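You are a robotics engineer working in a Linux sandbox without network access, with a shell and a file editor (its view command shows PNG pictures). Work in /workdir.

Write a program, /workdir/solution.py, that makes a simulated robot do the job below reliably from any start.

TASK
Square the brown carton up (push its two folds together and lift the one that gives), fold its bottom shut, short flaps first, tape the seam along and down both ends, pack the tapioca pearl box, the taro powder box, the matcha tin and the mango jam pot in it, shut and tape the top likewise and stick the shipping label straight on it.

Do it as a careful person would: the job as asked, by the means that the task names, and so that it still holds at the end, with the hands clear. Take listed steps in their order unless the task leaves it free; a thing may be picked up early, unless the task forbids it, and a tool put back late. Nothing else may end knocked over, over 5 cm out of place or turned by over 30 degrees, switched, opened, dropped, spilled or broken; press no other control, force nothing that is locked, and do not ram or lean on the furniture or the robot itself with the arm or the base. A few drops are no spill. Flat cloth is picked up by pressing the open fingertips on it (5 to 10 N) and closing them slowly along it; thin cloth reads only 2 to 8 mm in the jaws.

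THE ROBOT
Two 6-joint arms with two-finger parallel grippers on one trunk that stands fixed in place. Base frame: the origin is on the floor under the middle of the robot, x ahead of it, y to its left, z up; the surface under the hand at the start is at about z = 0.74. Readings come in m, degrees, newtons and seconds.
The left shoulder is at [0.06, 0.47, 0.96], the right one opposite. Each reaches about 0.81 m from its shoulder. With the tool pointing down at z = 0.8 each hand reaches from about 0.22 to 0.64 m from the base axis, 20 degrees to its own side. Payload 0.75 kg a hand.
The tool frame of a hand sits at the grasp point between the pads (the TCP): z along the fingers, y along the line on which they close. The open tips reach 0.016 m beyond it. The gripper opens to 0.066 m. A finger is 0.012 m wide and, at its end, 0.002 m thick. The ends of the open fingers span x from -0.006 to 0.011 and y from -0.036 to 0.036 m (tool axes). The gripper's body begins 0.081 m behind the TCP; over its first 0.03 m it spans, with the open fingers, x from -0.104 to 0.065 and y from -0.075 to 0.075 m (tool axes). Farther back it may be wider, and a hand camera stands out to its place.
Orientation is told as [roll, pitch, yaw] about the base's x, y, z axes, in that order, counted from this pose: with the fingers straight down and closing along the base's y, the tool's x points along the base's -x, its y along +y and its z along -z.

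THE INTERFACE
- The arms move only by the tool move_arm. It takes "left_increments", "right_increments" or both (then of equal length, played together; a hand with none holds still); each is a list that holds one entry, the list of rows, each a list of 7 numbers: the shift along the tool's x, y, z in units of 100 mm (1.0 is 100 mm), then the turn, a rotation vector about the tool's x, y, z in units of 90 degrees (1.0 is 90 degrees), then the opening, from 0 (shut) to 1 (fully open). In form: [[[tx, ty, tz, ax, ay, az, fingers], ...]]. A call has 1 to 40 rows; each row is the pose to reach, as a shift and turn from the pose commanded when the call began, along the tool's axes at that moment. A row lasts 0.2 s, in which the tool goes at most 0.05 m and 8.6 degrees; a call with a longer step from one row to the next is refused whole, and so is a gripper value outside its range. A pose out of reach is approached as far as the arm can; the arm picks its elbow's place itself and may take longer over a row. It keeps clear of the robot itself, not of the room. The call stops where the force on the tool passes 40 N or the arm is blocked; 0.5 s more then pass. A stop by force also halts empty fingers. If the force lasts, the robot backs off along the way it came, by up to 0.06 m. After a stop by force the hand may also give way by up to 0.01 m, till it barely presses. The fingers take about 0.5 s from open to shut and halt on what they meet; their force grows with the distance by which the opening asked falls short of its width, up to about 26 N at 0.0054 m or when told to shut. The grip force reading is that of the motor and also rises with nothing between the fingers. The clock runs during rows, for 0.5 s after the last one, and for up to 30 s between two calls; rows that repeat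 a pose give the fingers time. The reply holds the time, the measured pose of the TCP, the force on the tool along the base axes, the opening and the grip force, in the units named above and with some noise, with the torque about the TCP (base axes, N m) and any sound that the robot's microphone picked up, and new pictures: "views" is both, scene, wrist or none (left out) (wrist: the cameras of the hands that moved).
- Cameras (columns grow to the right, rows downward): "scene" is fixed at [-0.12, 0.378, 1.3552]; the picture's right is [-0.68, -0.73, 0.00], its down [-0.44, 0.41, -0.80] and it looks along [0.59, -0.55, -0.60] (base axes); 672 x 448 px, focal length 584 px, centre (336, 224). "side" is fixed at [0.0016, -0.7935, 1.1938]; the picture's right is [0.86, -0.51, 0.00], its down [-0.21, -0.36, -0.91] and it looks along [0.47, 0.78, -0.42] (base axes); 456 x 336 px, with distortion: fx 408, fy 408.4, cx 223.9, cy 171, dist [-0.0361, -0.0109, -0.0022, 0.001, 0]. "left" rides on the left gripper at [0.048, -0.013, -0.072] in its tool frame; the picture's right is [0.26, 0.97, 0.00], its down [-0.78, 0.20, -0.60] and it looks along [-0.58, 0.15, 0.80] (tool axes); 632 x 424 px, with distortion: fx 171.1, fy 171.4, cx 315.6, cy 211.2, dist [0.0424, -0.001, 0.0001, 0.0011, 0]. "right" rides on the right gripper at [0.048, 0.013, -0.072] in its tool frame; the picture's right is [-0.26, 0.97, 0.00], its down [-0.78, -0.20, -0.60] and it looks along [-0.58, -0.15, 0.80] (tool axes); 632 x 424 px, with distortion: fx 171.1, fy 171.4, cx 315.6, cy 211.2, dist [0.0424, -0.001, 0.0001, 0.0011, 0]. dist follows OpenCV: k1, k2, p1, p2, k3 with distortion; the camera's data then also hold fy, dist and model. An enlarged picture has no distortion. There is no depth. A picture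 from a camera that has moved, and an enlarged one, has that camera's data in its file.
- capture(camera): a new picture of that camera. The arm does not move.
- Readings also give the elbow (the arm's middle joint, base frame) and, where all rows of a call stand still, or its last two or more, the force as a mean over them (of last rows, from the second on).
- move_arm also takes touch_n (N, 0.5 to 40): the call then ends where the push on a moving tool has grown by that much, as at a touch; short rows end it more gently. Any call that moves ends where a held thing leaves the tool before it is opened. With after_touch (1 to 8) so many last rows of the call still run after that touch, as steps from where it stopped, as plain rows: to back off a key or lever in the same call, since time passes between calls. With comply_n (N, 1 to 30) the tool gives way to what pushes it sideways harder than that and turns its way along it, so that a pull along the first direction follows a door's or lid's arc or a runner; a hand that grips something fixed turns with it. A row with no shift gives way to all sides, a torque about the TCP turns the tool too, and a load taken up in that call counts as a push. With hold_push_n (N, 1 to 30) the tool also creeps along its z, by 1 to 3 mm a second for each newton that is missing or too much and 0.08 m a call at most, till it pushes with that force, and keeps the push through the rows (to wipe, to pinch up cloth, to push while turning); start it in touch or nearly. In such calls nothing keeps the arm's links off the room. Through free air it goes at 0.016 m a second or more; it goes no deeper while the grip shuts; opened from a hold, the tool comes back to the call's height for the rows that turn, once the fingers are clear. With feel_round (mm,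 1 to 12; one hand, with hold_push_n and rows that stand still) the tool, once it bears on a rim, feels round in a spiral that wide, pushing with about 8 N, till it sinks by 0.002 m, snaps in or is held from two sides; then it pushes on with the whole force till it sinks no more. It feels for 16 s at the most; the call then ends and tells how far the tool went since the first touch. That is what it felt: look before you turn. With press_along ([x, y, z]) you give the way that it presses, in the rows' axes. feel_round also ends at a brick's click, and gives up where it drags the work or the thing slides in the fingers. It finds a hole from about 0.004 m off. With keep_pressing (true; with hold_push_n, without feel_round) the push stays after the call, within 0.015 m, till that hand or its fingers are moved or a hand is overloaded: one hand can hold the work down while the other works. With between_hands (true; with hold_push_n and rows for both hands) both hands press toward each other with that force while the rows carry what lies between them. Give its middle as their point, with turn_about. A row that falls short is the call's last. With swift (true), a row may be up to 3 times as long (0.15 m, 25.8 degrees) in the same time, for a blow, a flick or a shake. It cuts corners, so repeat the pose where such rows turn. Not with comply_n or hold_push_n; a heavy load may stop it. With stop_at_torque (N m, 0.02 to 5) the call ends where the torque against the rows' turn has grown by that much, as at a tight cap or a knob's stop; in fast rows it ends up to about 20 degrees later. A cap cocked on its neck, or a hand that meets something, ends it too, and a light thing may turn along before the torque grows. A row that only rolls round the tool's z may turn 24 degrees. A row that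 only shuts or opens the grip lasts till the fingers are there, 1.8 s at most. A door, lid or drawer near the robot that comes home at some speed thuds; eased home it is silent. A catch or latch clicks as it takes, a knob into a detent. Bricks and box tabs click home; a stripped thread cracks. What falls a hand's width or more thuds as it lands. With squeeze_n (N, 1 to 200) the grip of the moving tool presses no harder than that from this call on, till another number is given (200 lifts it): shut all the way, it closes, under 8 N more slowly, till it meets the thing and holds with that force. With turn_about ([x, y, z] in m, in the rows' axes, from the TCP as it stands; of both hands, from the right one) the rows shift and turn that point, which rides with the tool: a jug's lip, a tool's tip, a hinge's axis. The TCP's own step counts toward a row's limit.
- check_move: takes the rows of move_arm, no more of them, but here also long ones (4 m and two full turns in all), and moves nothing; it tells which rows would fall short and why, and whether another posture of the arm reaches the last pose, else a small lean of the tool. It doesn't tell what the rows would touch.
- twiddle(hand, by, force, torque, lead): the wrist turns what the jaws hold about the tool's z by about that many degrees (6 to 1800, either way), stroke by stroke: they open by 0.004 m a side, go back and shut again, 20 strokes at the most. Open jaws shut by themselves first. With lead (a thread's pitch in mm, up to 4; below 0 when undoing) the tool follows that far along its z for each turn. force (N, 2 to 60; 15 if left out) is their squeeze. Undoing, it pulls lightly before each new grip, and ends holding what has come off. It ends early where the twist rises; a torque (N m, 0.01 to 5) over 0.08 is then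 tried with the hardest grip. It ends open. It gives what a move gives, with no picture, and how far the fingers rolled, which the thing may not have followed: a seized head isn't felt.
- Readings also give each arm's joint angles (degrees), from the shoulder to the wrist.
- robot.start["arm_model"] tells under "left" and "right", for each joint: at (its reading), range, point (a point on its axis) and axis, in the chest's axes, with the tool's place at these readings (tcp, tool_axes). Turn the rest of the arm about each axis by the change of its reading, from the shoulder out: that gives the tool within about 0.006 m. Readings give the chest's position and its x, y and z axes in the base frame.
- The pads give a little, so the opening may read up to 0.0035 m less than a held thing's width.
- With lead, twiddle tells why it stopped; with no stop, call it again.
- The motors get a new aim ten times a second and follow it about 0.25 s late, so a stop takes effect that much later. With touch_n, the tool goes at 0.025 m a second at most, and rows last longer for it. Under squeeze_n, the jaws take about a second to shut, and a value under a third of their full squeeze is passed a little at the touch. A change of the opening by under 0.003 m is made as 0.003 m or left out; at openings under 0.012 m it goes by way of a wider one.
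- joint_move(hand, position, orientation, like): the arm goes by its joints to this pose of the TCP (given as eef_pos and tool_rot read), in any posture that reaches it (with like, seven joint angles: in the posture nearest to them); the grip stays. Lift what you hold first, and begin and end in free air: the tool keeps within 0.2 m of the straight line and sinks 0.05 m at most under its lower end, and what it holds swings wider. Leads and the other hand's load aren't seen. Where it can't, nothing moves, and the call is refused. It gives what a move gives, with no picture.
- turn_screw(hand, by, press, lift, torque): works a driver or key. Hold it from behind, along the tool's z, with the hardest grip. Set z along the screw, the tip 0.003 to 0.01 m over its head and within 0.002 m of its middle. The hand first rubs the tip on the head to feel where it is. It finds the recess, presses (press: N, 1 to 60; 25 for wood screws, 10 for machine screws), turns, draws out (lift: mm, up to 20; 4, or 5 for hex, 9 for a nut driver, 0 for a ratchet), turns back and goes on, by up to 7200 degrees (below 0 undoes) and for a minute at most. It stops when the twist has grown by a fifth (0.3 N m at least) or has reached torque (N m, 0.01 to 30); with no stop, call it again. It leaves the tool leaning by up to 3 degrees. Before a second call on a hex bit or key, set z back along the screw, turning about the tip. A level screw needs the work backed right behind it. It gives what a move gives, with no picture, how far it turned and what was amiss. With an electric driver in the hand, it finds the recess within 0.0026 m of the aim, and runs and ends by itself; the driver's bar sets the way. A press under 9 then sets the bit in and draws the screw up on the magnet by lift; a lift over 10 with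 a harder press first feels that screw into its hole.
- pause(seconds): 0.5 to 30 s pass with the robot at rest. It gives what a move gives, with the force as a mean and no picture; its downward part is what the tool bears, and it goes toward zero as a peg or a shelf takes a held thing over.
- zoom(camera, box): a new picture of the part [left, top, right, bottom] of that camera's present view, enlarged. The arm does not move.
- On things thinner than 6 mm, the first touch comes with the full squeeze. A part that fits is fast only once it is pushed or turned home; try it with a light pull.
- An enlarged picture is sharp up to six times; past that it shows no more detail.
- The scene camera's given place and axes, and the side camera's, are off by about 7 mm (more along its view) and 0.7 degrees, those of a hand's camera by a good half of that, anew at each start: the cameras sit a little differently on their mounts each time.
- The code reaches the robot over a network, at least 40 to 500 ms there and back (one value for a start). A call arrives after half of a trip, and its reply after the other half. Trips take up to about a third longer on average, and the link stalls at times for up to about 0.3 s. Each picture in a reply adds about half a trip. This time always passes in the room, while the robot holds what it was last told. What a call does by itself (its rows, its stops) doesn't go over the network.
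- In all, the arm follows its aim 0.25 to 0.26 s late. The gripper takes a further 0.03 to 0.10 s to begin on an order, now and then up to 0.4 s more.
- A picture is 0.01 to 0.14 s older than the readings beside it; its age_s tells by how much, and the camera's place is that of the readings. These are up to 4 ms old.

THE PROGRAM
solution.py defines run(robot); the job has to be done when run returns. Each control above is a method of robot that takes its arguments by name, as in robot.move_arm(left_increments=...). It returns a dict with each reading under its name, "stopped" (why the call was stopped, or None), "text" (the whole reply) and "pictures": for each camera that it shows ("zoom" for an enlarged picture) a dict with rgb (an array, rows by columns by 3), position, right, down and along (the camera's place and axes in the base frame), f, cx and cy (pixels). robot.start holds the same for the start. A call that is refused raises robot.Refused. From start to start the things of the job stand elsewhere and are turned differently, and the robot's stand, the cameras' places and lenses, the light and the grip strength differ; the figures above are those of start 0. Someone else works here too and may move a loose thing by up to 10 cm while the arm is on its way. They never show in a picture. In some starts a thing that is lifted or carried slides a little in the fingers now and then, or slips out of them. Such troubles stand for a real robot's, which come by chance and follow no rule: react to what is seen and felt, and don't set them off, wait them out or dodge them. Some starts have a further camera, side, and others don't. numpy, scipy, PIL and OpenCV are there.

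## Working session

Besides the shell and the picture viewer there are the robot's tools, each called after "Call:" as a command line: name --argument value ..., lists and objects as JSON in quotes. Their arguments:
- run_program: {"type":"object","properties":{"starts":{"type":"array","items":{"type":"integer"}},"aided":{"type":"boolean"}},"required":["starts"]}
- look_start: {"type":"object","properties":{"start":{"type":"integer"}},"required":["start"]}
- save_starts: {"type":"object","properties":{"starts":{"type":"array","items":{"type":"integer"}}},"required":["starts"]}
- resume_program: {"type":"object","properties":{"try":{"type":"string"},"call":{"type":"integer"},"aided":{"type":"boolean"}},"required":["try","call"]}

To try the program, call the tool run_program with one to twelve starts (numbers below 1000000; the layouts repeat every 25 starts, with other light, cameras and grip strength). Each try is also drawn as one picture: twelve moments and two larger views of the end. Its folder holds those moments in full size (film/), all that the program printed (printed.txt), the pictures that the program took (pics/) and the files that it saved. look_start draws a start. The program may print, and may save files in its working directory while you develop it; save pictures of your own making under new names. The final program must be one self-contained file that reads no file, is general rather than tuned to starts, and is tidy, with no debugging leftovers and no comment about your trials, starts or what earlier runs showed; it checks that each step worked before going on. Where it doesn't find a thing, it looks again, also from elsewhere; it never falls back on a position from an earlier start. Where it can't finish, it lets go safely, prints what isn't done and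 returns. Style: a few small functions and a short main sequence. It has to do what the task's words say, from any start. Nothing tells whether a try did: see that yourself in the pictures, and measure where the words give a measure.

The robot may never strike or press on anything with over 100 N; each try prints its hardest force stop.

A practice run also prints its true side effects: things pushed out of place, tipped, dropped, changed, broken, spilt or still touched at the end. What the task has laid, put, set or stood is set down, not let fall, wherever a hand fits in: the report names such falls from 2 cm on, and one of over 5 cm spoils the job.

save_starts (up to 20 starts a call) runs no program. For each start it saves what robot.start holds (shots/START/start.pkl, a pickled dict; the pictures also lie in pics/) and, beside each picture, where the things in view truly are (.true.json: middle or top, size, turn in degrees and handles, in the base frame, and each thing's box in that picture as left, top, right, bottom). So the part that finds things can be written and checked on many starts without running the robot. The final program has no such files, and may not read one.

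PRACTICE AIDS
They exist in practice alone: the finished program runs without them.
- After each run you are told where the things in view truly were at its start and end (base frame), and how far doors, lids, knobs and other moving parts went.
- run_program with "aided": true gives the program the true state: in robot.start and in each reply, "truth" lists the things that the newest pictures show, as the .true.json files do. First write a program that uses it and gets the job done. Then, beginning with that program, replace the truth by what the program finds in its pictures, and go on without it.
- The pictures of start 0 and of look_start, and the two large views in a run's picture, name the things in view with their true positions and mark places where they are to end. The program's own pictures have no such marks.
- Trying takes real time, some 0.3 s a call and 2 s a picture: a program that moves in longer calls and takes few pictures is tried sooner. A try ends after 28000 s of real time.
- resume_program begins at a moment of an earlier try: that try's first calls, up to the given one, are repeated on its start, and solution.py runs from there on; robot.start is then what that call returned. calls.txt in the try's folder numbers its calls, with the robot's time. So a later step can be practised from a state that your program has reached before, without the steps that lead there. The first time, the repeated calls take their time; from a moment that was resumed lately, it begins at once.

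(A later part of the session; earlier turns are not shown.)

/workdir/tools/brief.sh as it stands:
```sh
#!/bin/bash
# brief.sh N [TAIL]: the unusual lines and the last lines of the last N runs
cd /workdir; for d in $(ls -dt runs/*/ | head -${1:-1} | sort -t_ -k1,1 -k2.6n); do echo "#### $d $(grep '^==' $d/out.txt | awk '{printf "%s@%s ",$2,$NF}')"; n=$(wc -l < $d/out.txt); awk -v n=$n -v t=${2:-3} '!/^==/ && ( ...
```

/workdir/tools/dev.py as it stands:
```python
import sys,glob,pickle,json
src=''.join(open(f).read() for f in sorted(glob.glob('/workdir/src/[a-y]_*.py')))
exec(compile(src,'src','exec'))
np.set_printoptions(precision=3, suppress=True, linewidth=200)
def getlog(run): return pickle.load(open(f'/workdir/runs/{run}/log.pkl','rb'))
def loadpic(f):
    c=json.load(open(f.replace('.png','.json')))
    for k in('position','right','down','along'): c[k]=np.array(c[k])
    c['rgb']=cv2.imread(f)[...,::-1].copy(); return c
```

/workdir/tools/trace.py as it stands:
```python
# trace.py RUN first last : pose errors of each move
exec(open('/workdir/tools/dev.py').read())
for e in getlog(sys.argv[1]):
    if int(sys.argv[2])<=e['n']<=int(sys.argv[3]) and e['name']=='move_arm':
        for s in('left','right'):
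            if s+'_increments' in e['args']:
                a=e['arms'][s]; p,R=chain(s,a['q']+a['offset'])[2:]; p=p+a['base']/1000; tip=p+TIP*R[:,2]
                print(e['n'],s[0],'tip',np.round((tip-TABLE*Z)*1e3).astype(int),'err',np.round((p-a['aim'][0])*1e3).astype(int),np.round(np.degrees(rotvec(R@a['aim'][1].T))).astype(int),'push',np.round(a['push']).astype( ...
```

Call:
run_program --starts '[0,1,2,5,8,12,17]' --aided true

```text
start 0: the program ran to its end; ended at 365 s after 144 calls; force stops 0; side effects: none; picture: runs/084_start0/film.png
truly, at the start (base frame, m): brown carton middle [0.405, -0.149, 0.742], turned -87.0 degrees; tapioca pearl box middle [0.348, 0.185, 0.76], turned 176.0 degrees; brown carton inside top [0.361, -0.152, 0.828], turned -87.0 degrees; taro powder box middle [0.477, 0.175, 0.758], turned 81.0 degrees; matcha tin middle [0.469, 0.061, 0.76], turned -174.0 degrees; mango jam pot middle [0.37, 0.072, 0.76], turned -117.0 degrees; shipping label middle [0.625, 0.129, 0.815], turned -71.0 degrees; brown carton left wall middle [0.403, -0.114, 0.749], turned to 2.0 degrees (shut 90.0, open 0.0); brown carton front bottom flap middle [0.312, -0.155, 0.742], turned to 0.0 degrees (shut 90.0, open 0.0); brown carton left bottom flap middle [0.313, -0.119, 0.749], turned to 0.0 degrees (shut 90.0, open 0.0); brown carton back wall middle [0.415, -0.319, 0.752], turned to 178.0 degrees (shut 90.0, open 0.0); brown carton back bottom flap middle [0.322, -0.324, 0.752], turned to 0.0 degrees (shut 90.0, open 0.0); brown carton left top flap middle [0.493, -0.109, 0.749], turned to 0.0 degrees (shut 90.0, open 0.0); brown carton front top flap middle [0.499, -0.144, 0.742], turned to 0.0 degrees (shut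 90.0, open 0.0); brown carton right wall middle [0.417, -0.354, 0.745], turned to 2.0 degrees (shut 90.0, open 0.0); brown carton right bottom flap middle [0.327, -0.359, 0.745], turned to -0.0 degrees (shut 90.0, open 0.0)
truly, at the end (base frame, m): brown carton middle [0.473, -0.167, 0.742], turned -107.0 degrees; tapioca pearl box middle [0.348, 0.185, 0.76], turned 176.0 degrees; brown carton inside top [0.43, -0.154, 0.828], turned -107.0 degrees; taro powder box middle [0.477, 0.175, 0.758], turned 81.0 degrees; matcha tin middle [0.469, 0.061, 0.76], turned -174.0 degrees; mango jam pot middle [0.37, 0.072, 0.76], turned -117.0 degrees; shipping label middle [0.625, 0.129, 0.815], turned -71.0 degrees; brown carton right wall middle [0.412, -0.363, 0.745], turned to 2.0 degrees (shut 90.0, open 0.0); brown carton back wall middle [0.423, -0.33, 0.752], turned to 178.0 degrees (shut 90.0, open 0.0); brown carton right bottom flap middle [0.327, -0.337, 0.745], turned to -0.0 degrees (shut 90.0, open 0.0); brown carton back bottom flap middle [0.333, -0.302, 0.752], turned to 0.0 degrees (shut 90.0, open 0.0); brown carton right top flap middle [0.498, -0.389, 0.745], turned to -0.0 degrees (shut 90.0, open 0.0); brown carton back top flap middle [0.513, -0.357, 0.752], turned to 0.0 degrees (shut 90.0, open 0.0); red tape gun middle [0.462, -0.621, 0.769], turned 2.0 degrees; label feeder middle [0.649, 0.138, 0.777], turned -71.0 degrees; brown carton front bottom flap middle [0.383, -0.14, 0.742], turned to 0.0 degrees (shut 90.0, open 0.0)
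truly, parts that move: brown carton left wall turns from 90 (shut) to 0 (open) degrees: 2 at the start, 2 to 2 on the way, 2 at the end; brown carton front bottom flap turns from 90 (shut) to 0 (open) degrees: 0 at the start, -0.1 to 0.1 on the way, 0 at the end; brown carton left bottom flap turns from 90 (shut) to 0 (open) degrees: 0 at the start, 0 to 0 on the way, 0 at the end; brown carton back wall turns from 90 (shut) to 0 (open) degrees: 178 at the start, 178 to 178 on the way, 178 at the end; brown carton back bottom flap turns from 90 (shut) to 0 (open) degrees: 0 at the start, 0 to 0 on the way, 0 at the end; brown carton left top flap turns from 90 (shut) to 0 (open) degrees: 0 at the start, 0 to 0 on the way, 0 at the end; brown carton front top flap turns from 90 (shut) to 0 (open) degrees: 0 at the start, 0 to 0 on the way, 0 at the end; brown carton right wall turns from 90 (shut) to 0 (open) degrees: 2 at the start, 2 to 2 on the way, 2 at the end

start 1: the program ran to its end; ended at 251 s after 109 calls; force stops 0; side effects: none; picture: runs/084_start1/film.png
truly, at the start (base frame, m): brown carton middle [0.435, -0.125, 0.742], turned -62.0 degrees; tapioca pearl box middle [0.321, 0.245, 0.76], turned -9.0 degrees; brown carton inside top [0.395, -0.146, 0.828], turned -62.0 degrees; taro powder box middle [0.352, 0.101, 0.758], turned 67.0 degrees; matcha tin middle [0.465, 0.144, 0.76], turned 144.0 degrees; mango jam pot middle [0.601, 0.278, 0.76], turned 63.0 degrees; shipping label middle [0.59, 0.153, 0.815], turned -123.0 degrees; label feeder middle [0.611, 0.139, 0.777], turned -123.0 degrees; brown carton left bottom flap middle [0.339, -0.136, 0.749], turned to 0.0 degrees (shut 90.0, open 0.0); brown carton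 front bottom flap middle [0.352, -0.169, 0.742], turned to 0.0 degrees (shut 90.0, open 0.0); brown carton left wall middle [0.418, -0.094, 0.749], turned to 2.0 degrees (shut 90.0, open 0.0); brown carton left top flap middle [0.498, -0.051, 0.749], turned to 0.0 degrees (shut 90.0, open 0.0); brown carton front top flap middle [0.518, -0.08, 0.742], turned to 0.0 degrees (shut 90.0, open 0.0); brown carton back bottom flap middle [0.432, -0.319, 0.752], turned to 0.0 degrees (shut 90.0, open 0.0); brown carton back wall middle [0.515, -0.274, 0.752], turned to 178.0 degrees (shut 90.0, open 0.0); brown carton right bottom flap middle [0.452, -0.348, 0.745], turned to -0.0 degrees (shut 90.0, open 0.0)
truly, at the end (base frame, m): brown carton middle [0.423, -0.191, 0.742], turned -63.0 degrees; tapioca pearl box middle [0.321, 0.245, 0.76], turned -9.0 degrees; brown carton inside top [0.384, -0.212, 0.828], turned -63.0 degrees; taro powder box middle [0.352, 0.101, 0.758], turned 67.0 degrees; matcha tin middle [0.465, 0.144, 0.76], turned 144.0 degrees; mango jam pot middle [0.601, 0.278, 0.76], turned 63.0 degrees; shipping label middle [0.59, 0.153, 0.815], turned -123.0 degrees; brown carton back wall middle [0.5, -0.343, 0.752], turned to 178.0 degrees (shut 90.0, open 0.0); brown carton front bottom flap middle [0.34, -0.234, 0.742], turned to 0.0 degrees (shut 90.0, open 0.0); brown carton left wall middle [0.407, -0.16, 0.749], turned to 2.0 degrees (shut 90.0, open 0.0); brown carton back bottom flap middle [0.417, -0.385, 0.752], turned to 0.0 degrees (shut 90.0, open 0.0); brown carton left bottom flap middle [0.327, -0.201, 0.749], turned to 0.0 degrees (shut 90.0, open 0.0); brown carton front top flap middle [0.507, -0.149, 0.742], turned to 0.0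 degrees (shut 90.0, open 0.0); brown carton back top flap middle [0.584, -0.3, 0.752], turned to 0.0 degrees (shut 90.0, open 0.0); brown carton left top flap middle [0.487, -0.119, 0.749], turned to 0.0 degrees (shut 90.0, open 0.0); red tape gun middle [0.462, -0.624, 0.769], turned 1.0 degrees
truly, parts that move: brown carton left bottom flap turns from 90 (shut) to 0 (open) degrees: 0 at the start, 0 to 0 on the way, 0 at the end; brown carton front bottom flap turns from 90 (shut) to 0 (open) degrees: 0 at the start, 0 to 0 on the way, 0 at the end; brown carton left wall turns from 90 (shut) to 0 (open) degrees: 2 at the start, 2 to 2 on the way, 2 at the end; brown carton left top flap turns from 90 (shut) to 0 (open) degrees: 0 at the start, 0 to 0 on the way, 0 at the end; brown carton front top flap turns from 90 (shut) to 0 (open) degrees: 0 at the start, 0 to 0 on the way, 0 at the end; brown carton back bottom flap turns from 90 (shut) to 0 (open) degrees: 0 at the start, 0 to 0 on the way, 0 at the end; brown carton back wall turns from 90 (shut) to 0 (open) degrees: 178 at the start, 178 to 178 on the way, 178 at the end; brown carton right bottom flap turns from 90 (shut) to 0 (open) degrees: -0 at the start, -0 to -0 on the way, -0 at the end

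start 2: the program ran to its end; ended at 261 s after 98 calls; force stops 0; side effects: none; picture: runs/084_start2/film.png
truly, at the start (base frame, m): brown carton middle [0.365, -0.142, 0.742], turned -70.0 degrees; tapioca pearl box middle [0.346, 0.15, 0.76], turned 42.0 degrees; brown carton inside top [0.323, -0.158, 0.828], turned -70.0 degrees; taro powder box middle [0.224, 0.114, 0.758], turned -103.0 degrees; matcha tin middle [0.457, 0.06, 0.76], turned -95.0 degrees; mango jam pot middle [0.294, 0.315, 0.76], turned 16.0 degrees; shipping label middle [0.582, 0.11, 0.815], turned -108.0 degrees; brown carton left bottom flap middle [0.268, -0.141, 0.749], turned to 0.0 degrees (shut 90.0, open 0.0); brown carton left wall middle [0.353, -0.109, 0.749], turned to 2.0 degrees (shut 90.0, open 0.0); brown carton front bottom flap middle [0.277, -0.175, 0.742], turned to 0.0 degrees (shut 90.0, open 0.0); brown carton left top flap middle [0.437, -0.078, 0.749], turned to 0.0 degrees (shut 90.0, open 0.0); label feeder middle [0.607, 0.102, 0.777], turned -108.0 degrees; brown carton front top flap middle [0.453, -0.109, 0.742], turned to 0.0 degrees (shut 90.0, open 0.0); brown carton back bottom flap middle [0.336, -0.334, 0.752], turned to 0.0 degrees (shut 90.0, open 0.0); brown carton back wall middle [0.424, -0.301, 0.752], turned to 178.0 degrees (shut 90.0, open 0.0); brown carton back top flap middle [0.512, -0.269, 0.752], turned to 0.0 degrees (shut 90.0, open 0.0)
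truly, at the end (base frame, m): brown carton middle [0.459, -0.166, 0.742], turned -103.0 degrees; tapioca pearl box middle [0.346, 0.15, 0.76], turned 42.0 degrees; brown carton inside top [0.416, -0.156, 0.828], turned -103.0 degrees; taro powder box middle [0.224, 0.114, 0.758], turned -103.0 degrees; matcha tin middle [0.457, 0.06, 0.76], turned -95.0 degrees; mango jam pot middle [0.294, 0.315, 0.76], turned 16.0 degrees; shipping label middle [0.582, 0.11, 0.815], turned -108.0 degrees; brown carton front bottom flap middle [0.368, -0.144, 0.742], turned to 0.0 degrees (shut 90.0, open 0.0); brown carton left bottom flap middle [0.38, -0.111, 0.749], turned to 0.0 degrees (shut 90.0, open 0.0); brown carton back bottom flap middle [0.329, -0.31, 0.752], turned to 0.0 degrees (shut 90.0, open 0.0); brown carton left wall middle [0.467, -0.132, 0.749], turned to 2.0 degrees (shut 90.0, open 0.0); brown carton back wall middle [0.42, -0.331, 0.752], turned to 178.0 degrees (shut 90.0, open 0.0); brown carton front top flap middle [0.55, -0.187, 0.742], turned to 0.1 degrees (shut 90.0, open 0.0); brown carton left top flap middle [0.555, -0.152, 0.749], turned to 0.0 degrees (shut 90.0, open 0.0); brown carton back top flap middle [0.511, -0.353, 0.752], turned to 0.0 degrees (shut 90.0, open 0.0); label feeder middle [0.607, 0.102, 0.777], turned -108.0 degrees
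truly, parts that move: brown carton left bottom flap turns from 90 (shut) to 0 (open) degrees: 0 at the start, 0 to 0 on the way, 0 at the end; brown carton left wall turns from 90 (shut) to 0 (open) degrees: 2 at the start, 2 to 2 on the way, 2 at the end; brown carton front bottom flap turns from 90 (shut) to 0 (open) degrees: 0 at the start, 0 to 0 on the way, 0 at the end; brown carton left top flap turns from 90 (shut) to 0 (open) degrees: 0 at the start, 0 to 0 on the way, 0 at the end; brown carton front top flap turns from 90 (shut) to 0 (open) degrees: 0 at the start, 0 to 0.1 on the way, 0.1 at the end; brown carton back bottom flap turns from 90 (shut) to 0 (open) degrees: 0 at the start, 0 to 0 on the way, 0 at the end; brown carton back wall turns from 90 (shut) to 0 (open) degrees: 178 at the start, 178 to 178 on the way, 178 at the end; brown carton back top flap turns from 90 (shut) to 0 (open) degrees: 0 at the start, 0 to 0 on the way, 0 at the end

start 5: the program ran to its end; ended at 223 s after 106 calls; force stops 0; side effects: none; picture: runs/084_start5/film.png
truly, at the start (base frame, m): brown carton middle [0.414, -0.086, 0.742], turned -77.0 degrees; tapioca pearl box middle [0.298, 0.167, 0.76], turned -92.0 degrees; brown carton inside top [0.371, -0.096, 0.828], turned -77.0 degrees; taro powder box middle [0.33, 0.341, 0.758], turned 78.0 degrees; matcha tin middle [0.393, 0.105, 0.76], turned 157.0 degrees; mango jam pot middle [0.487, 0.375, 0.76], turned 149.0 degrees; shipping label middle [0.547, 0.207, 0.815], turned -83.0 degrees; brown carton left bottom flap middle [0.318, -0.072, 0.749], turned to 0.0 degrees (shut 90.0, open 0.0); brown carton front bottom flap middle [0.323, -0.107, 0.742], turned to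 0.0 degrees (shut 90.0, open 0.0); brown carton left wall middle [0.406, -0.052, 0.749], turned to 2.0 degrees (shut 90.0, open 0.0); label feeder middle [0.573, 0.21, 0.777], turned -83.0 degrees; brown carton back bottom flap middle [0.361, -0.273, 0.752], turned to 0.0 degrees (shut 90.0, open 0.0); brown carton left top flap middle [0.494, -0.031, 0.749], turned to 0.0 degrees (shut 90.0, open 0.0); brown carton front top flap middle [0.505, -0.065, 0.742], turned to 0.0 degrees (shut 90.0, open 0.0); brown carton back wall middle [0.452, -0.251, 0.752], turned to 178.0 degrees (shut 90.0, open 0.0); brown carton right bottom flap middle [0.372, -0.306, 0.745], turned to -0.0 degrees (shut 90.0, open 0.0)
truly, at the end (base frame, m): brown carton middle [0.441, -0.16, 0.742], turned -82.0 degrees; tapioca pearl box middle [0.298, 0.167, 0.76], turned -92.0 degrees; brown carton inside top [0.397, -0.166, 0.828], turned -82.0 degrees; taro powder box middle [0.33, 0.341, 0.758], turned 78.0 degrees; matcha tin middle [0.393, 0.105, 0.76], turned 157.0 degrees; mango jam pot middle [0.487, 0.375, 0.76], turned 149.0 degrees; shipping label middle [0.547, 0.207, 0.815], turned -83.0 degrees; brown carton back wall middle [0.464, -0.328, 0.752], turned to 178.0 degrees (shut 90.0, open 0.0); brown carton left wall middle [0.437, -0.125, 0.749], turned to 2.0 degrees (shut 90.0, open 0.0); brown carton back bottom flap middle [0.371, -0.341, 0.752], turned to 0.0 degrees (shut 90.0, open 0.0); brown carton front bottom flap middle [0.348, -0.172, 0.742], turned to 0.1 degrees (shut 90.0, open 0.0); brown carton right wall middle [0.469, -0.363, 0.745], turned to 2.0 degrees (shut 90.0, open 0.0); brown carton back top flap middle [0.557, -0.315, 0.752], turned to 0.0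 degrees (shut 90.0, open 0.0); brown carton front top flap middle [0.534, -0.147, 0.742], turned to 0.1 degrees (shut 90.0, open 0.0); brown carton left bottom flap middle [0.347, -0.137, 0.749], turned to 0.0 degrees (shut 90.0, open 0.0); brown carton right bottom flap middle [0.38, -0.375, 0.745], turned to -0.0 degrees (shut 90.0, open 0.0)
truly, parts that move: brown carton left bottom flap turns from 90 (shut) to 0 (open) degrees: 0 at the start, 0 to 0 on the way, 0 at the end; brown carton front bottom flap turns from 90 (shut) to 0 (open) degrees: 0 at the start, 0 to 0.1 on the way, 0.1 at the end; brown carton left wall turns from 90 (shut) to 0 (open) degrees: 2 at the start, 2 to 2 on the way, 2 at the end; brown carton back bottom flap turns from 90 (shut) to 0 (open) degrees: 0 at the start, 0 to 0 on the way, 0 at the end; brown carton left top flap turns from 90 (shut) to 0 (open) degrees: 0 at the start, 0 to 0 on the way, 0 at the end; brown carton front top flap turns from 90 (shut) to 0 (open) degrees: 0 at the start, 0 to 0.1 on the way, 0.1 at the end; brown carton back wall turns from 90 (shut) to 0 (open) degrees: 178 at the start, 178 to 178 on the way, 178 at the end; brown carton right bottom flap turns from 90 (shut) to 0 (open) degrees: -0 at the start, -0 to -0 on the way, -0 at the end

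start 8: the program ran to its end; ended at 252 s after 121 calls; force stops 0; side effects: none; picture: runs/084_start8/film.png
truly, at the start (base frame, m): brown carton middle [0.518, -0.234, 0.742], turned -94.0 degrees; tapioca pearl box middle [0.445, 0.026, 0.76], turned 144.0 degrees; brown carton inside top [0.474, -0.231, 0.828], turned -94.0 degrees; taro powder box middle [0.309, 0.053, 0.758], turned -179.0 degrees; matcha tin middle [0.618, -0.057, 0.76], turned -35.0 degrees; mango jam pot middle [0.396, 0.203, 0.76], turned -12.0 degrees; shipping label middle [0.601, 0.072, 0.815], turned -69.0 degrees; brown carton left bottom flap middle [0.431, -0.193, 0.749], turned to 0.0 degrees (shut 90.0, open 0.0); brown carton front bottom flap middle [0.425, -0.227, 0.742], turned to 0.0 degrees (shut 90.0, open 0.0); label feeder middle [0.625, 0.082, 0.777], turned -69.0 degrees; brown carton back bottom flap middle [0.412, -0.397, 0.752], turned to 0.0 degrees (shut 90.0, open 0.0); brown carton left wall middle [0.521, -0.199, 0.749], turned to 2.0 degrees (shut 90.0, open 0.0); brown carton back wall middle [0.505, -0.404, 0.752], turned to 178.0 degrees (shut 90.0, open 0.0); brown carton left top flap middle [0.611, -0.206, 0.749], turned to 0.0 degrees (shut 90.0, open 0.0); brown carton front top flap middle [0.612, -0.242, 0.742], turned to 0.0 degrees (shut 90.0, open 0.0); brown carton back top flap middle [0.599, -0.411, 0.752], turned to 0.0 degrees (shut 90.0, open 0.0)
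truly, at the end (base frame, m): brown carton middle [0.448, -0.207, 0.742], turned -98.0 degrees; tapioca pearl box middle [0.3, 0.185, 0.76], turned -90.0 degrees; brown carton inside top [0.404, -0.201, 0.828], turned -98.0 degrees; taro powder box middle [0.309, 0.053, 0.758], turned -179.0 degrees; matcha tin middle [0.618, -0.057, 0.76], turned -35.0 degrees; mango jam pot middle [0.396, 0.203, 0.76], turned -12.0 degrees; shipping label middle [0.601, 0.072, 0.815], turned -69.0 degrees; brown carton back wall middle [0.425, -0.376, 0.752], turned to 178.0 degrees (shut 90.0, open 0.0); brown carton back bottom flap middle [0.332, -0.363, 0.752], turned to 0.0 degrees (shut 90.0, open 0.0); brown carton left wall middle [0.453, -0.172, 0.749], turned to 2.0 degrees (shut 90.0, open 0.0); brown carton front bottom flap middle [0.355, -0.195, 0.742], turned to 0.1 degrees (shut 90.0, open 0.0); brown carton back top flap middle [0.518, -0.388, 0.752], turned to 0.0 degrees (shut 90.0, open 0.0); brown carton front top flap middle [0.541, -0.22, 0.742], turned to 0.1 degrees (shut 90.0, open 0.0); brown carton left bottom flap middle [0.364, -0.16, 0.749], turned to 0.0 degrees (shut 90.0, open 0.0); brown carton left top flap middle [0.542, -0.184, 0.749], turned to 0.0 degrees (shut 90.0, open 0.0); red tape gun middle [0.458, -0.627, 0.769], turned 0.0 degrees
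truly, parts that move: brown carton left bottom flap turns from 90 (shut) to 0 (open) degrees: 0 at the start, 0 to 0 on the way, 0 at the end; brown carton front bottom flap turns from 90 (shut) to 0 (open) degrees: 0 at the start, 0 to 0.1 on the way, 0.1 at the end; brown carton back bottom flap turns from 90 (shut) to 0 (open) degrees: 0 at the start, 0 to 0 on the way, 0 at the end; brown carton left wall turns from 90 (shut) to 0 (open) degrees: 2 at the start, 2 to 2 on the way, 2 at the end; brown carton back wall turns from 90 (shut) to 0 (open) degrees: 178 at the start, 178 to 178 on the way, 178 at the end; brown carton left top flap turns from 90 (shut) to 0 (open) degrees: 0 at the start, 0 to 0 on the way, 0 at the end; brown carton front top flap turns from 90 (shut) to 0 (open) degrees: 0 at the start, 0 to 0.1 on the way, 0.1 at the end; brown carton back top flap turns from 90 (shut) to 0 (open) degrees: 0 at the start, 0 to 0 on the way, 0 at the end

start 12: the program ran to its end; ended at 358 s after 151 calls; force stops 0; side effects: none; picture: runs/084_start12/film.png
truly, at the start (base frame, m): brown carton middle [0.44, -0.205, 0.742], turned -90.0 degrees; tapioca pearl box middle [0.325, 0.01, 0.76], turned -86.0 degrees; brown carton inside top [0.395, -0.205, 0.828], turned -90.0 degrees; taro powder box middle [0.476, 0.01, 0.758], turned -106.0 degrees; matcha tin middle [0.441, 0.136, 0.76], turned -56.0 degrees; mango jam pot middle [0.317, 0.123, 0.76], turned 134.0 degrees; shipping label middle [0.605, 0.04, 0.815], turned -90.0 degrees; brown carton left bottom flap middle [0.35, -0.17, 0.749], turned to 0.0 degrees (shut 90.0, open 0.0); brown carton front bottom flap middle [0.346, -0.205, 0.742], turned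 to 0.0 degrees (shut 90.0, open 0.0); brown carton left wall middle [0.44, -0.17, 0.749], turned to 2.0 degrees (shut 90.0, open 0.0); brown carton back bottom flap middle [0.346, -0.375, 0.752], turned to 0.0 degrees (shut 90.0, open 0.0); brown carton left top flap middle [0.53, -0.17, 0.749], turned to 0.0 degrees (shut 90.0, open 0.0); brown carton front top flap middle [0.534, -0.205, 0.742], turned to 0.0 degrees (shut 90.0, open 0.0); brown carton back wall middle [0.44, -0.375, 0.752], turned to 178.0 degrees (shut 90.0, open 0.0); brown carton right bottom flap middle [0.35, -0.41, 0.745], turned to -0.0 degrees (shut 90.0, open 0.0); brown carton right wall middle [0.44, -0.41, 0.745], turned to 2.0 degrees (shut 90.0, open 0.0)
truly, at the end (base frame, m): brown carton middle [0.45, -0.181, 0.742], turned -93.0 degrees; tapioca pearl box middle [0.292, 0.27, 0.76], turned 91.0 degrees; brown carton inside top [0.405, -0.179, 0.828], turned -93.0 degrees; taro powder box middle [0.412, 0.228, 0.758], turned -179.0 degrees; matcha tin middle [0.441, 0.136, 0.76], turned -56.0 degrees; mango jam pot middle [0.317, 0.123, 0.76], turned 134.0 degrees; shipping label middle [0.605, 0.04, 0.815], turned -90.0 degrees; brown carton back wall middle [0.441, -0.351, 0.752], turned to 178.0 degrees (shut 90.0, open 0.0); brown carton back bottom flap middle [0.347, -0.346, 0.752], turned to 0.0 degrees (shut 90.0, open 0.0); brown carton left wall middle [0.451, -0.146, 0.749], turned to 2.0 degrees (shut 90.0, open 0.0); brown carton right wall middle [0.439, -0.386, 0.745], turned to 2.0 degrees (shut 90.0, open 0.0); brown carton front bottom flap middle [0.356, -0.177, 0.742], turned to 0.1 degrees (shut 90.0, open 0.0); brown carton back top flap middle [0.535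, -0.356, 0.752], turned to 0.0 degrees (shut 90.0, open 0.0); brown carton front top flap middle [0.543, -0.186, 0.742], turned to 0.1 degrees (shut 90.0, open 0.0); brown carton left bottom flap middle [0.361, -0.142, 0.749], turned to 0.0 degrees (shut 90.0, open 0.0); brown carton right bottom flap middle [0.349, -0.382, 0.745], turned to -0.0 degrees (shut 90.0, open 0.0)
truly, parts that move: brown carton left bottom flap turns from 90 (shut) to 0 (open) degrees: 0 at the start, 0 to 0 on the way, 0 at the end; brown carton front bottom flap turns from 90 (shut) to 0 (open) degrees: 0 at the start, 0 to 0.1 on the way, 0.1 at the end; brown carton left wall turns from 90 (shut) to 0 (open) degrees: 2 at the start, 2 to 2 on the way, 2 at the end; brown carton back bottom flap turns from 90 (shut) to 0 (open) degrees: 0 at the start, 0 to 0 on the way, 0 at the end; brown carton left top flap turns from 90 (shut) to 0 (open) degrees: 0 at the start, 0 to 0 on the way, 0 at the end; brown carton front top flap turns from 90 (shut) to 0 (open) degrees: 0 at the start, 0 to 0.1 on the way, 0.1 at the end; brown carton back wall turns from 90 (shut) to 0 (open) degrees: 178 at the start, 178 to 178 on the way, 178 at the end; brown carton right bottom flap turns from 90 (shut) to 0 (open) degrees: -0 at the start, -0 to -0 on the way, -0 at the end

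start 17: the program ran to its end; ended at 247 s after 106 calls; force stops 0; side effects: none; picture: runs/084_start17/film.png
truly, at the start (base frame, m): brown carton middle [0.505, -0.151, 0.742], turned -87.0 degrees; tapioca pearl box middle [0.399, 0.216, 0.76], turned 129.0 degrees; brown carton inside top [0.46, -0.153, 0.828], turned -87.0 degrees; taro powder box middle [0.538, 0.078, 0.758], turned 83.0 degrees; matcha tin middle [0.621, 0.297, 0.76], turned 153.0 degrees; mango jam pot middle [0.359, 0.091, 0.76], turned -119.0 degrees; shipping label middle [0.651, 0.131, 0.815], turned -66.0 degrees; brown carton left bottom flap middle [0.413, -0.121, 0.749], turned to 0.0 degrees (shut 90.0, open 0.0); brown carton front bottom flap middle [0.411, -0.156, 0.742], turned to 0.0 degrees (shut 90.0, open 0.0); brown carton left wall middle [0.503, -0.116, 0.749], turned to 2.0 degrees (shut 90.0, open 0.0); water globe middle [0.41, 0.84, 0.789], turned -90.0 degrees; brown carton back bottom flap middle [0.419, -0.326, 0.752], turned to 0.0 degrees (shut 90.0, open 0.0); brown carton back wall middle [0.513, -0.321, 0.752], turned to 178.0 degrees (shut 90.0, open 0.0); brown carton left top flap middle [0.593, -0.112, 0.749], turned to 0.0 degrees (shut 90.0, open 0.0); brown carton front top flap middle [0.598, -0.147, 0.742], turned to 0.0 degrees (shut 90.0, open 0.0); coffee cylinder middle [0.39, 0.955, 0.787], turned -90.0 degrees
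truly, at the end (base frame, m): brown carton middle [0.444, -0.191, 0.742], turned -93.0 degrees; tapioca pearl box middle [0.399, 0.216, 0.76], turned 129.0 degrees; brown carton inside top [0.399, -0.188, 0.828], turned -93.0 degrees; taro powder box middle [0.538, 0.078, 0.758], turned 83.0 degrees; matcha tin middle [0.621, 0.297, 0.76], turned 153.0 degrees; mango jam pot middle [0.359, 0.091, 0.76], turned -119.0 degrees; shipping label middle [0.651, 0.131, 0.815], turned -66.0 degrees; brown carton back wall middle [0.435, -0.36, 0.752], turned to 178.0 degrees (shut 90.0, open 0.0); brown carton left wall middle [0.446, -0.156, 0.749], turned to 2.0 degrees (shut 90.0, open 0.0); brown carton back bottom flap middle [0.341, -0.355, 0.752], turned to 0.0 degrees (shut 90.0, open 0.0); brown carton front bottom flap middle [0.35, -0.186, 0.742], turned to 0.1 degrees (shut 90.0, open 0.0); brown carton back top flap middle [0.528, -0.365, 0.752], turned to 0.0 degrees (shut 90.0, open 0.0); brown carton front top flap middle [0.538, -0.196, 0.742], turned to 0.1 degrees (shut 90.0, open 0.0); brown carton left bottom flap middle [0.356, -0.151, 0.749], turned to 0.0 degrees (shut 90.0, open 0.0); brown carton left top flap middle [0.536, -0.161, 0.749], turned to 0.0 degrees (shut 90.0, open 0.0); leaflet middle [0.785, -0.328, 0.873], turned -86.0 degrees
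truly, parts that move: brown carton left bottom flap turns from 90 (shut) to 0 (open) degrees: 0 at the start, 0 to 0 on the way, 0 at the end; brown carton front bottom flap turns from 90 (shut) to 0 (open) degrees: 0 at the start, 0 to 0.1 on the way, 0.1 at the end; brown carton left wall turns from 90 (shut) to 0 (open) degrees: 2 at the start, 2 to 2 on the way, 2 at the end; brown carton back bottom flap turns from 90 (shut) to 0 (open) degrees: 0 at the start, 0 to 0 on the way, 0 at the end; brown carton back wall turns from 90 (shut) to 0 (open) degrees: 178 at the start, 178 to 178 on the way, 178 at the end; brown carton left top flap turns from 90 (shut) to 0 (open) degrees: 0 at the start, 0 to 0 on the way, 0 at the end; brown carton front top flap turns from 90 (shut) to 0 (open) degrees: 0 at the start, 0 to 0.1 on the way, 0.1 at the end; brown carton back top flap turns from 90 (shut) to 0 (open) degrees: 0 at the start, 0 to 0 on the way, 0 at the end
```

```bash
cd /workdir && tools/brief.sh 7 4
```

```text
#### runs/084_start0/ 0@0 1@41 2@51 3@99 
[79] carton 454 -182 -13 sh 0.98 e -4 4 0  
[144] carton 454 -182 -13 55 sh 0.33 e -19 -15 4  TOUR
FAIL Failed('the carton is not to be seen') stand_sleeve:1453 > find_carton:763 > find:1572 > find:737
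#### runs/084_start1/ 0@0 1@44 2@54 
[82] carton 422 -191 27 sh 0.98 e -2 0 0  
[93] carton 423 -191 27 sh 0.98 e -1 -1 0  
[104] carton 422 -192 27 sh 0.97 e -2 -1 0  
FAIL Failed('the flat carton does not slide') open_carton:1447 > drag_flat:881
#### runs/084_start2/ 0@0 1@41 2@51 3@88 
[68] carton 457 -187 -10 sh 0.99 e 9 1 0  
[94] carton 470 -163 -12 41 sh 0.50 e 12 3 1  
FAIL Failed('a flap is not in the fingers') stand_sleeve:1456 > stand_up:920 > pinch_flaps:908
#### runs/084_start5/ 0@0 1@41 2@51 
[79] carton 437 -164 7 sh 0.99 e -4 -4 -1  
[90] carton 437 -164 7 sh 0.99 e -4 -4 -1  
[101] carton 437 -164 7 sh 0.99 e -5 -4 -1  
FAIL Failed('the flat carton does not slide') open_carton:1447 > drag_flat:881
#### runs/084_start8/ 0@0 1@41 2@66 
[94] carton 445 -208 -8 sh 0.99 e -4 -1 0  
[105] carton 445 -208 -7 sh 0.98 e -3 -1 1  
[116] carton 445 -208 -7 sh 0.98 e -3 -1 0  
FAIL Failed('the flat carton does not slide') open_carton:1447 > drag_flat:881
#### runs/084_start12/ 0@0 1@41 2@96 
[124] carton 453 -188 -4 sh 0.98 e 2 -6 -1  
[135] carton 451 -188 -4 sh 0.99 e 2 -6 -1  
[146] carton 452 -188 -4 sh 0.99 e 3 -6 -1  
FAIL Failed('the flat carton does not slide') open_carton:1447 > drag_flat:881
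#### runs/084_start17/ 0@0 1@41 2@51 
[79] carton 450 -188 -3 sh 0.99 e 5 3 0  
[90] carton 449 -188 -3 sh 0.98 e 5 3 0  
[101] carton 449 -188 -3 sh 0.98 e 5 2 0  
FAIL Failed('the flat carton does not slide') open_carton:1447 > drag_flat:881
```

```bash
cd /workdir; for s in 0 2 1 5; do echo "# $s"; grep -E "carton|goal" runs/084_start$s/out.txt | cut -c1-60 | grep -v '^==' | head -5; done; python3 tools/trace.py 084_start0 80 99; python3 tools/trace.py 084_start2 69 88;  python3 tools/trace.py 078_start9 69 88
```

```text
# 0
[51] goal [ 460. -190.  -15.]
[57] carton 401 -146 4 sh 0.99 e -4 2 1  
[68] carton 450 -178 -11 sh 0.97 e -4 3 0  
[79] carton 454 -182 -13 sh 0.98 e -4 4 0  
[144] carton 454 -182 -13 55 sh 0.33 e -19 -15 4  TOUR
# 2
[51] goal [ 460. -190.  -15.]
[57] carton 375 -139 20 sh 0.98 e 10 3 0  
[68] carton 457 -187 -10 sh 0.99 e 9 1 0  
[94] carton 470 -163 -12 41 sh 0.50 e 12 3 1  
# 1
[54] goal [ 460. -190.  -15.]
[60] carton 433 -125 28 sh 0.99 e -2 0 0  
[71] carton 425 -190 27 sh 0.98 e -2 -1 0  
[82] carton 422 -191 27 sh 0.98 e -2 0 0  
[93] carton 423 -191 27 sh 0.98 e -1 -1 0  
# 5
[51] goal [ 440. -160.    0.]
[57] carton 410 -89 13 sh 0.99 e -4 -3 0  
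[68] carton 437 -165 7 sh 0.99 e -5 -4 -1  
[79] carton 437 -164 7 sh 0.99 e -4 -4 -1  
[90] carton 437 -164 7 sh 0.99 e -4 -4 -1  
80 r tip [ 371 -473   97] err [-2  0 -3] [0 0 0] push [0 0 0] F [0 0 2] w 65.8
81 l tip [ 331 -114   68] err [ 0  0 -2] [0 0 0] push [0 0 0] F [-2  4  2] w 0.0
82 l tip [ 325 -112    5] err [-1  0 -2] [0 0 0] push [0 0 0] F [-2  5  2] w 0.0
83 l tip [ 334 -114    7] err [-2  0  0] [0 0 0] push [0 0 0] F [-2  5  3] w 0.0
84 l tip [ 333 -114    4] err [-2  0 -1] [0 0 0] push [  0   0 -18] F [-7 10 24] w 0.0
85 r tip [ 371 -475    2] err [-1 -1 -1] [0 0 0] push [0 0 0] F [-4 -2 19] w 64.4
86 r tip [ 371 -475    2] err [ -4 -12  -1] [0 0 0] push [0 0 0] F [-9 -8 24] w 64.4
87 r tip [ 373 -471    3] err [-2 -8  0] [0 0 0] push [ 2 11  0] F [ -4 -11   8] w 65.8
88 r tip [ 370 -442   31] err [-5 18 -2] [1 1 2] push [ 2 11  0] F [-1  0 -3] w 65.8
89 r tip [ 375 -436   60] err [-2 16  0] [1 1 2] push [ 2 11  0] F [ 0  0 -3] w 65.8
90 r tip [ 380 -426   84] err [ 0 15  1] [1 0 2] push [2 9 0] F [ 1  0 -2] w 65.8
91 r tip [ 387 -405  110] err [1 9 0] [0 0 1] push [1 5 0] F [ 0  0 -3] w 65.8
92 r tip [ 395 -379  133] err [2 1 0] [0 0 0] push [0 1 0] F [ 0  0 -3] w 65.8
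93 r tip [ 401 -341  144] err [-1 -1 -4] [0 0 0] push [0 0 0] F [-3  0  0] w 65.8
94 r tip [ 413 -297  150] err [ 1  0 -3] [0 0 0] push [0 0 0] F [-4 -2 -1] w 65.8
95 r tip [ 419 -270  148] err [ 0 -2 -3] [0 0 0] push [0 0 0] F [-3 -2  1] w 65.8
96 r tip [ 426 -242  141] err [ 0 -1 -3] [0 0 0] push [0 0 0] F [-2 -1  0] w 65.8
98 r tip [ 378 -442  169] err [-2  0  1] [0 0 0] push [0 0 0] F [ 0  0 -2] w 65.8
99 l tip [ 321 -108  114] err [ 0  3 -6] [1 0 0] push [0 0 0] F [ 1 -4 -3] w 0.0
69 r tip [ 388 -480   98] err [ 0  1 -2] [0 0 0] push [0 0 0] F [1 0 2] w 65.7
70 l tip [ 328 -126   69] err [-3 -2 -1] [0 0 0] push [0 0 0] F [-2  5  2] w 0.0
71 l tip [ 326 -123    6] err [ 0 -1 -1] [0 0 0] push [0 0 0] F [-1  5  2] w 0.0
72 l tip [ 334 -125    5] err [-1  0 -2] [0 0 0] push [0 0 0] F [-2  5  2] w 0.0
73 l tip [ 335 -124    4] err [ 0  0 -1] [0 0 0] push [  0   0 -18] F [-4  9 22] w 0.0
74 r tip [ 386 -483    1] err [-3 -2 -2] [0 0 0] push [0 0 0] F [ 1 -1  3] w 65.7
75 r tip [ 387 -482    0] err [ -3 -12  -3] [ 0  1 -2] push [0 0 0] F [-4 -5 13] w 64.8
76 r tip [ 387 -450    1] err [-3 20 -2] [0 1 2] push [ 2 11  0] F [0 1 1] w 65.7
77 r tip [ 385 -448   31] err [-6 19 -2] [1 1 2] push [ 2 11  0] F [ 0  0 -2] w 65.7
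78 r tip [ 392 -441   61] err [ 0 19  1] [1 0 2] push [ 2 11  0] F [ 0  0 -2] w 65.7
79 r tip [ 396 -430   85] err [ 1 18  2] [0 0 2] push [2 9 0] F [ 0  0 -3] w 65.7
80 r tip [ 400 -412  110] err [ 0 10  1] [0 0 1] push [1 5 0] F [ 0  1 -3] w 65.7
81 r tip [ 405 -385  134] err [0 2 1] [0 0 1] push [0 1 0] F [ 0  0 -3] w 65.7
82 r tip [ 413 -347  148] err [ 1 -1  0] [0 0 0] push [0 0 0] F [-3 -1  0] w 65.7
83 r tip [ 421 -304  151] err [ 0  0 -2] [-1  0  0] push [0 0 0] F [-4 -1  0] w 65.7
84 r tip [ 426 -275  148] err [ 0 -1 -3] [-1  0  0] push [0 0 0] F [-3 -1  0] w 65.7
85 r tip [ 431 -246  141] err [ 1  0 -3] [0 0 0] push [0 0 0] F [-3 -1  0] w 65.7
87 r tip [ 393 -452  169] err [-1 -2  1] [-1  0  0] push [0 0 0] F [ 0  0 -3] w 65.7
88 l tip [ 320 -118  110] err [ -2   3 -10] [1 0 0] push [0 0 0] F [ 0  0 -3] w 0.0
69 r tip [ 367 -480   98] err [-2  0 -2] [0 1 0] push [0 0 0] F [0 0 2] w 65.6
70 l tip [ 347 -119   70] err [0 0 0] [0 0 0] push [0 0 0] F [-3  4  2] w 0.0
71 l tip [ 343 -117    7] err [1 1 0] [0 0 0] push [0 0 0] F [-2  3  3] w 0.0
72 l tip [ 348 -122    8] err [-3 -2  1] [0 0 0] push [0 0 0] F [-2  5  4] w 0.0
73 l tip [ 349 -123    6] err [-3 -3  1] [ 0  0 -1] push [  0   0 -18] F [-4  6 22] w 0.0
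74 r tip [ 366 -482    2] err [-2 -1 -1] [0 1 0] push [0 0 0] F [ 0 -1  4] w 65.6
75 r tip [ 368 -480    2] err [ -4 -10  -1] [ 0  1 -2] push [0 0 0] F [-2 -4  3] w 65.1
76 r tip [ 369 -474    2] err [-2 -4 -1] [ 0  1 -1] push [ 3 11  0] F [ -3 -12   3] w 65.6
77 r tip [ 372 -470   33] err [ 0 -3  1] [ 0  0 -1] push [ 3 11  0] F [  0 -10  -3] w 65.6
78 r tip [ 377 -460   63] err [3 0 3] [ 0 -1 -1] push [ 3 11  0] F [ -1 -10   0] w 65.6
79 r tip [ 382 -448   87] err [ 4 -1  4] [ 0  0 -1] push [3 9 0] F [ 0 -8 -1] w 66.0
80 r tip [ 389 -430  112] err [ 4 -8  3] [ 0 -1 -1] push [2 5 0] F [-2 -9  2] w 66.0
81 r tip [ 399 -400  138] err [  4 -12   5] [-1 -1 -1] push [0 1 0] F [-3 -9  7] w 65.8
82 r tip [ 411 -355  154] err [ 5 -6  6] [ 0 -1  0] push [0 0 0] F [-8 -5 15] w 65.6
83 r tip [ 420 -310  150] err [ 2 -4 -3] [-1  0  0] push [0 0 0] F [-4 -3  0] w 65.6
84 r tip [ 426 -281  147] err [ 0 -3 -3] [-1  0  0] push [0 0 0] F [-4 -3  0] w 65.6
85 r tip [ 434 -252  141] err [ 0 -1 -3] [-1  0  0] push [0 0 0] F [-3 -3  0] w 65.6
87 r tip [ 378 -450  168] err [1 0 0] [0 0 0] push [0 0 0] F [ 1  0 -2] w 65.6
88 l tip [ 338 -113  115] err [ 0  3 -5] [0 0 0] push [0 0 0] F [ 2 -4 -3] w 0.0
```

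```bash
cd /workdir && ls exp | tr '\n' ' '; for f in e4 e5 e6 e7; do echo "--- $f"; cat exp/$f.py | cut -c1-190 | head -32; done; ls runs | head -30 | tr '\n' ' '
```

```text
all.py e1.py e10.py e11.py e12.py e13.py e14.py e15.py e16.py e17.py e18.py e19.py e2.py e20.py e21.py e22.py e23.py e24.py e25.py e26.py e27.py e28.py e29.py e3.py e30.py e31.py e32.py e33.py e34.py e35.py e36.py e4.py e5.py e6.py e7.py e8.py e9.py fliplib.py gunlib.py res.py --- e4
def main(rig):
    usecal(rig,9); L,R=rig.left,rig.right
    c=vec(*TRUTH['brown carton']['centre']); c[2]=TABLE
    lf=c+.12*Y; hinge=c-.12*Y; rf=hinge-.172*Y
    RR=tool(20,10,90)
    rig.swing(R,rf+vec(-.16,0,.1),tool(0,10)); rig.go(R,rf+vec(-.16,0,.03))
    p=zoomat(rig,'right',rf+vec(-.06,0,.01),53)
    rig.go(R,rf+vec(-.10,-.04,.1),tool(70,10)); rig.go(R,rf+vec(-.10,-.04,.025))
    p=zoomat(rig,'right',rf+vec(-.06,0,.01),53)
    rig.go(R,rf+vec(-.05,-.03,.1),tool(90,15)); rig.go(R,rf+vec(-.05,-.03,.025))
    p=zoomat(rig,'right',rf+vec(-.05,0,.01),53)
    rig.go(R,rf+vec(-.05,-.03,.15))
    rig.swing(L,lf+vec(-.05,.02,.1),tool(-80,15)); rig.go(L,lf+vec(-.05,.02,.025))
    p=zoomat(rig,'left',lf+vec(-.05,0,.005),53)
--- e5
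def main(rig):
    usecal(rig,9); L,R=rig.left,rig.right
    c=vec(*TRUTH['brown carton']['centre']); c[2]=TABLE
    lf=c+.12*Y; hinge=c-.12*Y; rf=hinge-.172*Y
    RL=tool(-90,30,90); RR=tool(90,3)
    lo=RL[:,1]*(-np.sign(RL[2,1]))*.033
    tip=lambda p,Rm:p-Rm[:,2]*TIP
    rig.swing(L,tip(lf+.02*Y+.08*Z,RL)-lo,RL); rig.swing(R,tip(rf-.025*Y+.1*Z,RR),RR)
    rig.move({L:[(tip(lf+.015*Y+.002*Z,RL)-lo,None,1)],R:[(tip(rf-.02*Y+.003*Z,RR),None,1)]},step=.012); show(rig,'down',L,R)
    L.push=-4*Z
    rig.move({L:[(tip(lf+.001*Y+.001*Z,RL)-lo,None,1)],R:[(tip(rf-.004*Y+.003*Z,RR),None,1)]},step=.004); show(rig,'in',L,R)
    zoomat(rig,'left',lf,60)
    for f in(7,14,20):
        L.push=-f*Y-5*Z; R.push=f*Y
        rig.move({L:[(None,None,1)]*2,R:[(None,None,1)]*2}); show(rig,f'f{f}',L,R); snap(rig); angles()
    p0=R.aim[0]
    for h in(.005,.01,.02,.03,.04,.06):
        rig.go(R,p0+h*Z+Y*(.17-np.sqrt(.17**2-h*h)),step=.004); show(rig,f'lift{h}',L,R); angles()
    snap(rig)
--- e6
def carton():
    c=vec(*TRUTH['brown carton']['centre']); c[2]=TABLE
    u=level(TRUTH['brown carton']['yaw']); return c,u,np.cross(Z,u)
tip=lambda p,Rm:p-Rm[:,2]*TIP
def main(rig):
    usecal(rig,9); L,R=rig.left,rig.right
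    c,u,v=carton()
    RR=tool(0,0); m=c-.085*Y
    rig.swing(R,tip(m+.08*Z,RR),RR); rig.go(R,tip(m+.013*Z,RR),step=.012)
    R.push=-4*Z; rig.go(R,tip(m+.008*Z,RR)); show(rig,'press',R)
    rig.go(R,tip(m+.008*Z+.08*X+.015*Y,RR),step=.01); show(rig,'drag',R); snap(rig); angles()
    R.push=0*Z; rig.go(R,tip(m+.1*Z+.08*X+.015*Y,RR)); snap(rig); angles()
    c,u,v=carton()
    RR=tool(20,47,90); lo=RR[:,1]*(-np.sign(RR[2,1]))*.034
    e=c+.09*u-.1365*v
    rig.swing(R,tip(e-.015*v+.1*Z,RR)-lo,RR)
    RL=tool(-90,35); h=c-.105*u
    rig.swing(L,tip(h+.1*Z,RL),RL); rig.go(L,tip(h+.012*Z,RL),step=.012); L.push=-12*Z; rig.go(L,tip(h+.009*Z,RL)); show(rig,'hold',L)
    rig.go(R,tip(e-.015*v+.006*Z,RR)-lo,step=.01); show(rig,'pre',R)
    w=level(20)
    for d in(0,.01,.02,.04,.06,.08,.1):
        rig.go(R,tip(e+d*w+.006*Z,RR)-lo,step=.005); show(rig,f'in{d}',R); snap(rig,'right' if d in(.01,.04) else 'scene'); angles()
    rig.go(R,tip(e-.02*w+.008*Z,RR)-lo,step=.01); snap(rig); angles()
--- e7
def chk(rig,arm,poses):
    pos,rot=arm.sent
    rows=[[*(rot.T @ (p - pos) * 10).tolist(), *(rotvec(rot.T @ r) * 2 / np.pi).tolist(), 1.0] for p,r in poses]
    return rig.robot.check_move(**{arm.side+'_increments':[rows]})['text']
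import re
def main(rig):
    L,R=rig.left,rig.right
    rig.swing(L,vec(.3,.4,1.0),tool(0,0))
    for name,RR in(('cam near',tool(0,0)),('rail near',tool(0,0,90)),('mount near',tool(0,0,180))):
      rig.swing(R,vec(.35,-.25,.95),RR)
      for y in(-.7,-.6,-.47,-.35,-.2,0):
        o=[]
        for z in(.76,.80,.84,.88):
            t=chk(rig,R,[(vec(.36,y,.95),RR),(vec(.36,y,z),RR)]+[(vec(x,y,z),RR) for x in np.arange(.35,0,-.01)])
            m=re.search(r'rows? (\d+)',t)
            o.append((f"{.35-(int(m.group(1))-3)*.01:.2f}"+('B' if 'body' in t else 'S' if 'itself' in t else '?')) if m else 'free')
        log(name,y,o)
      log(t)
003_start5 004_start0 004_start7 004_start8 005_start9 006_start3 006_start9 007_start9 008_start9 009_start9 010_start9 011_start9 012_start9 013_start9 014_start9 015_start9 016_start9 017_start9 018_start9 019_start9 020_start9 021_start9 022_start9 023_start9 024_start9 025_start9 026_start9 027_start9 028_start9 029_start9 
```

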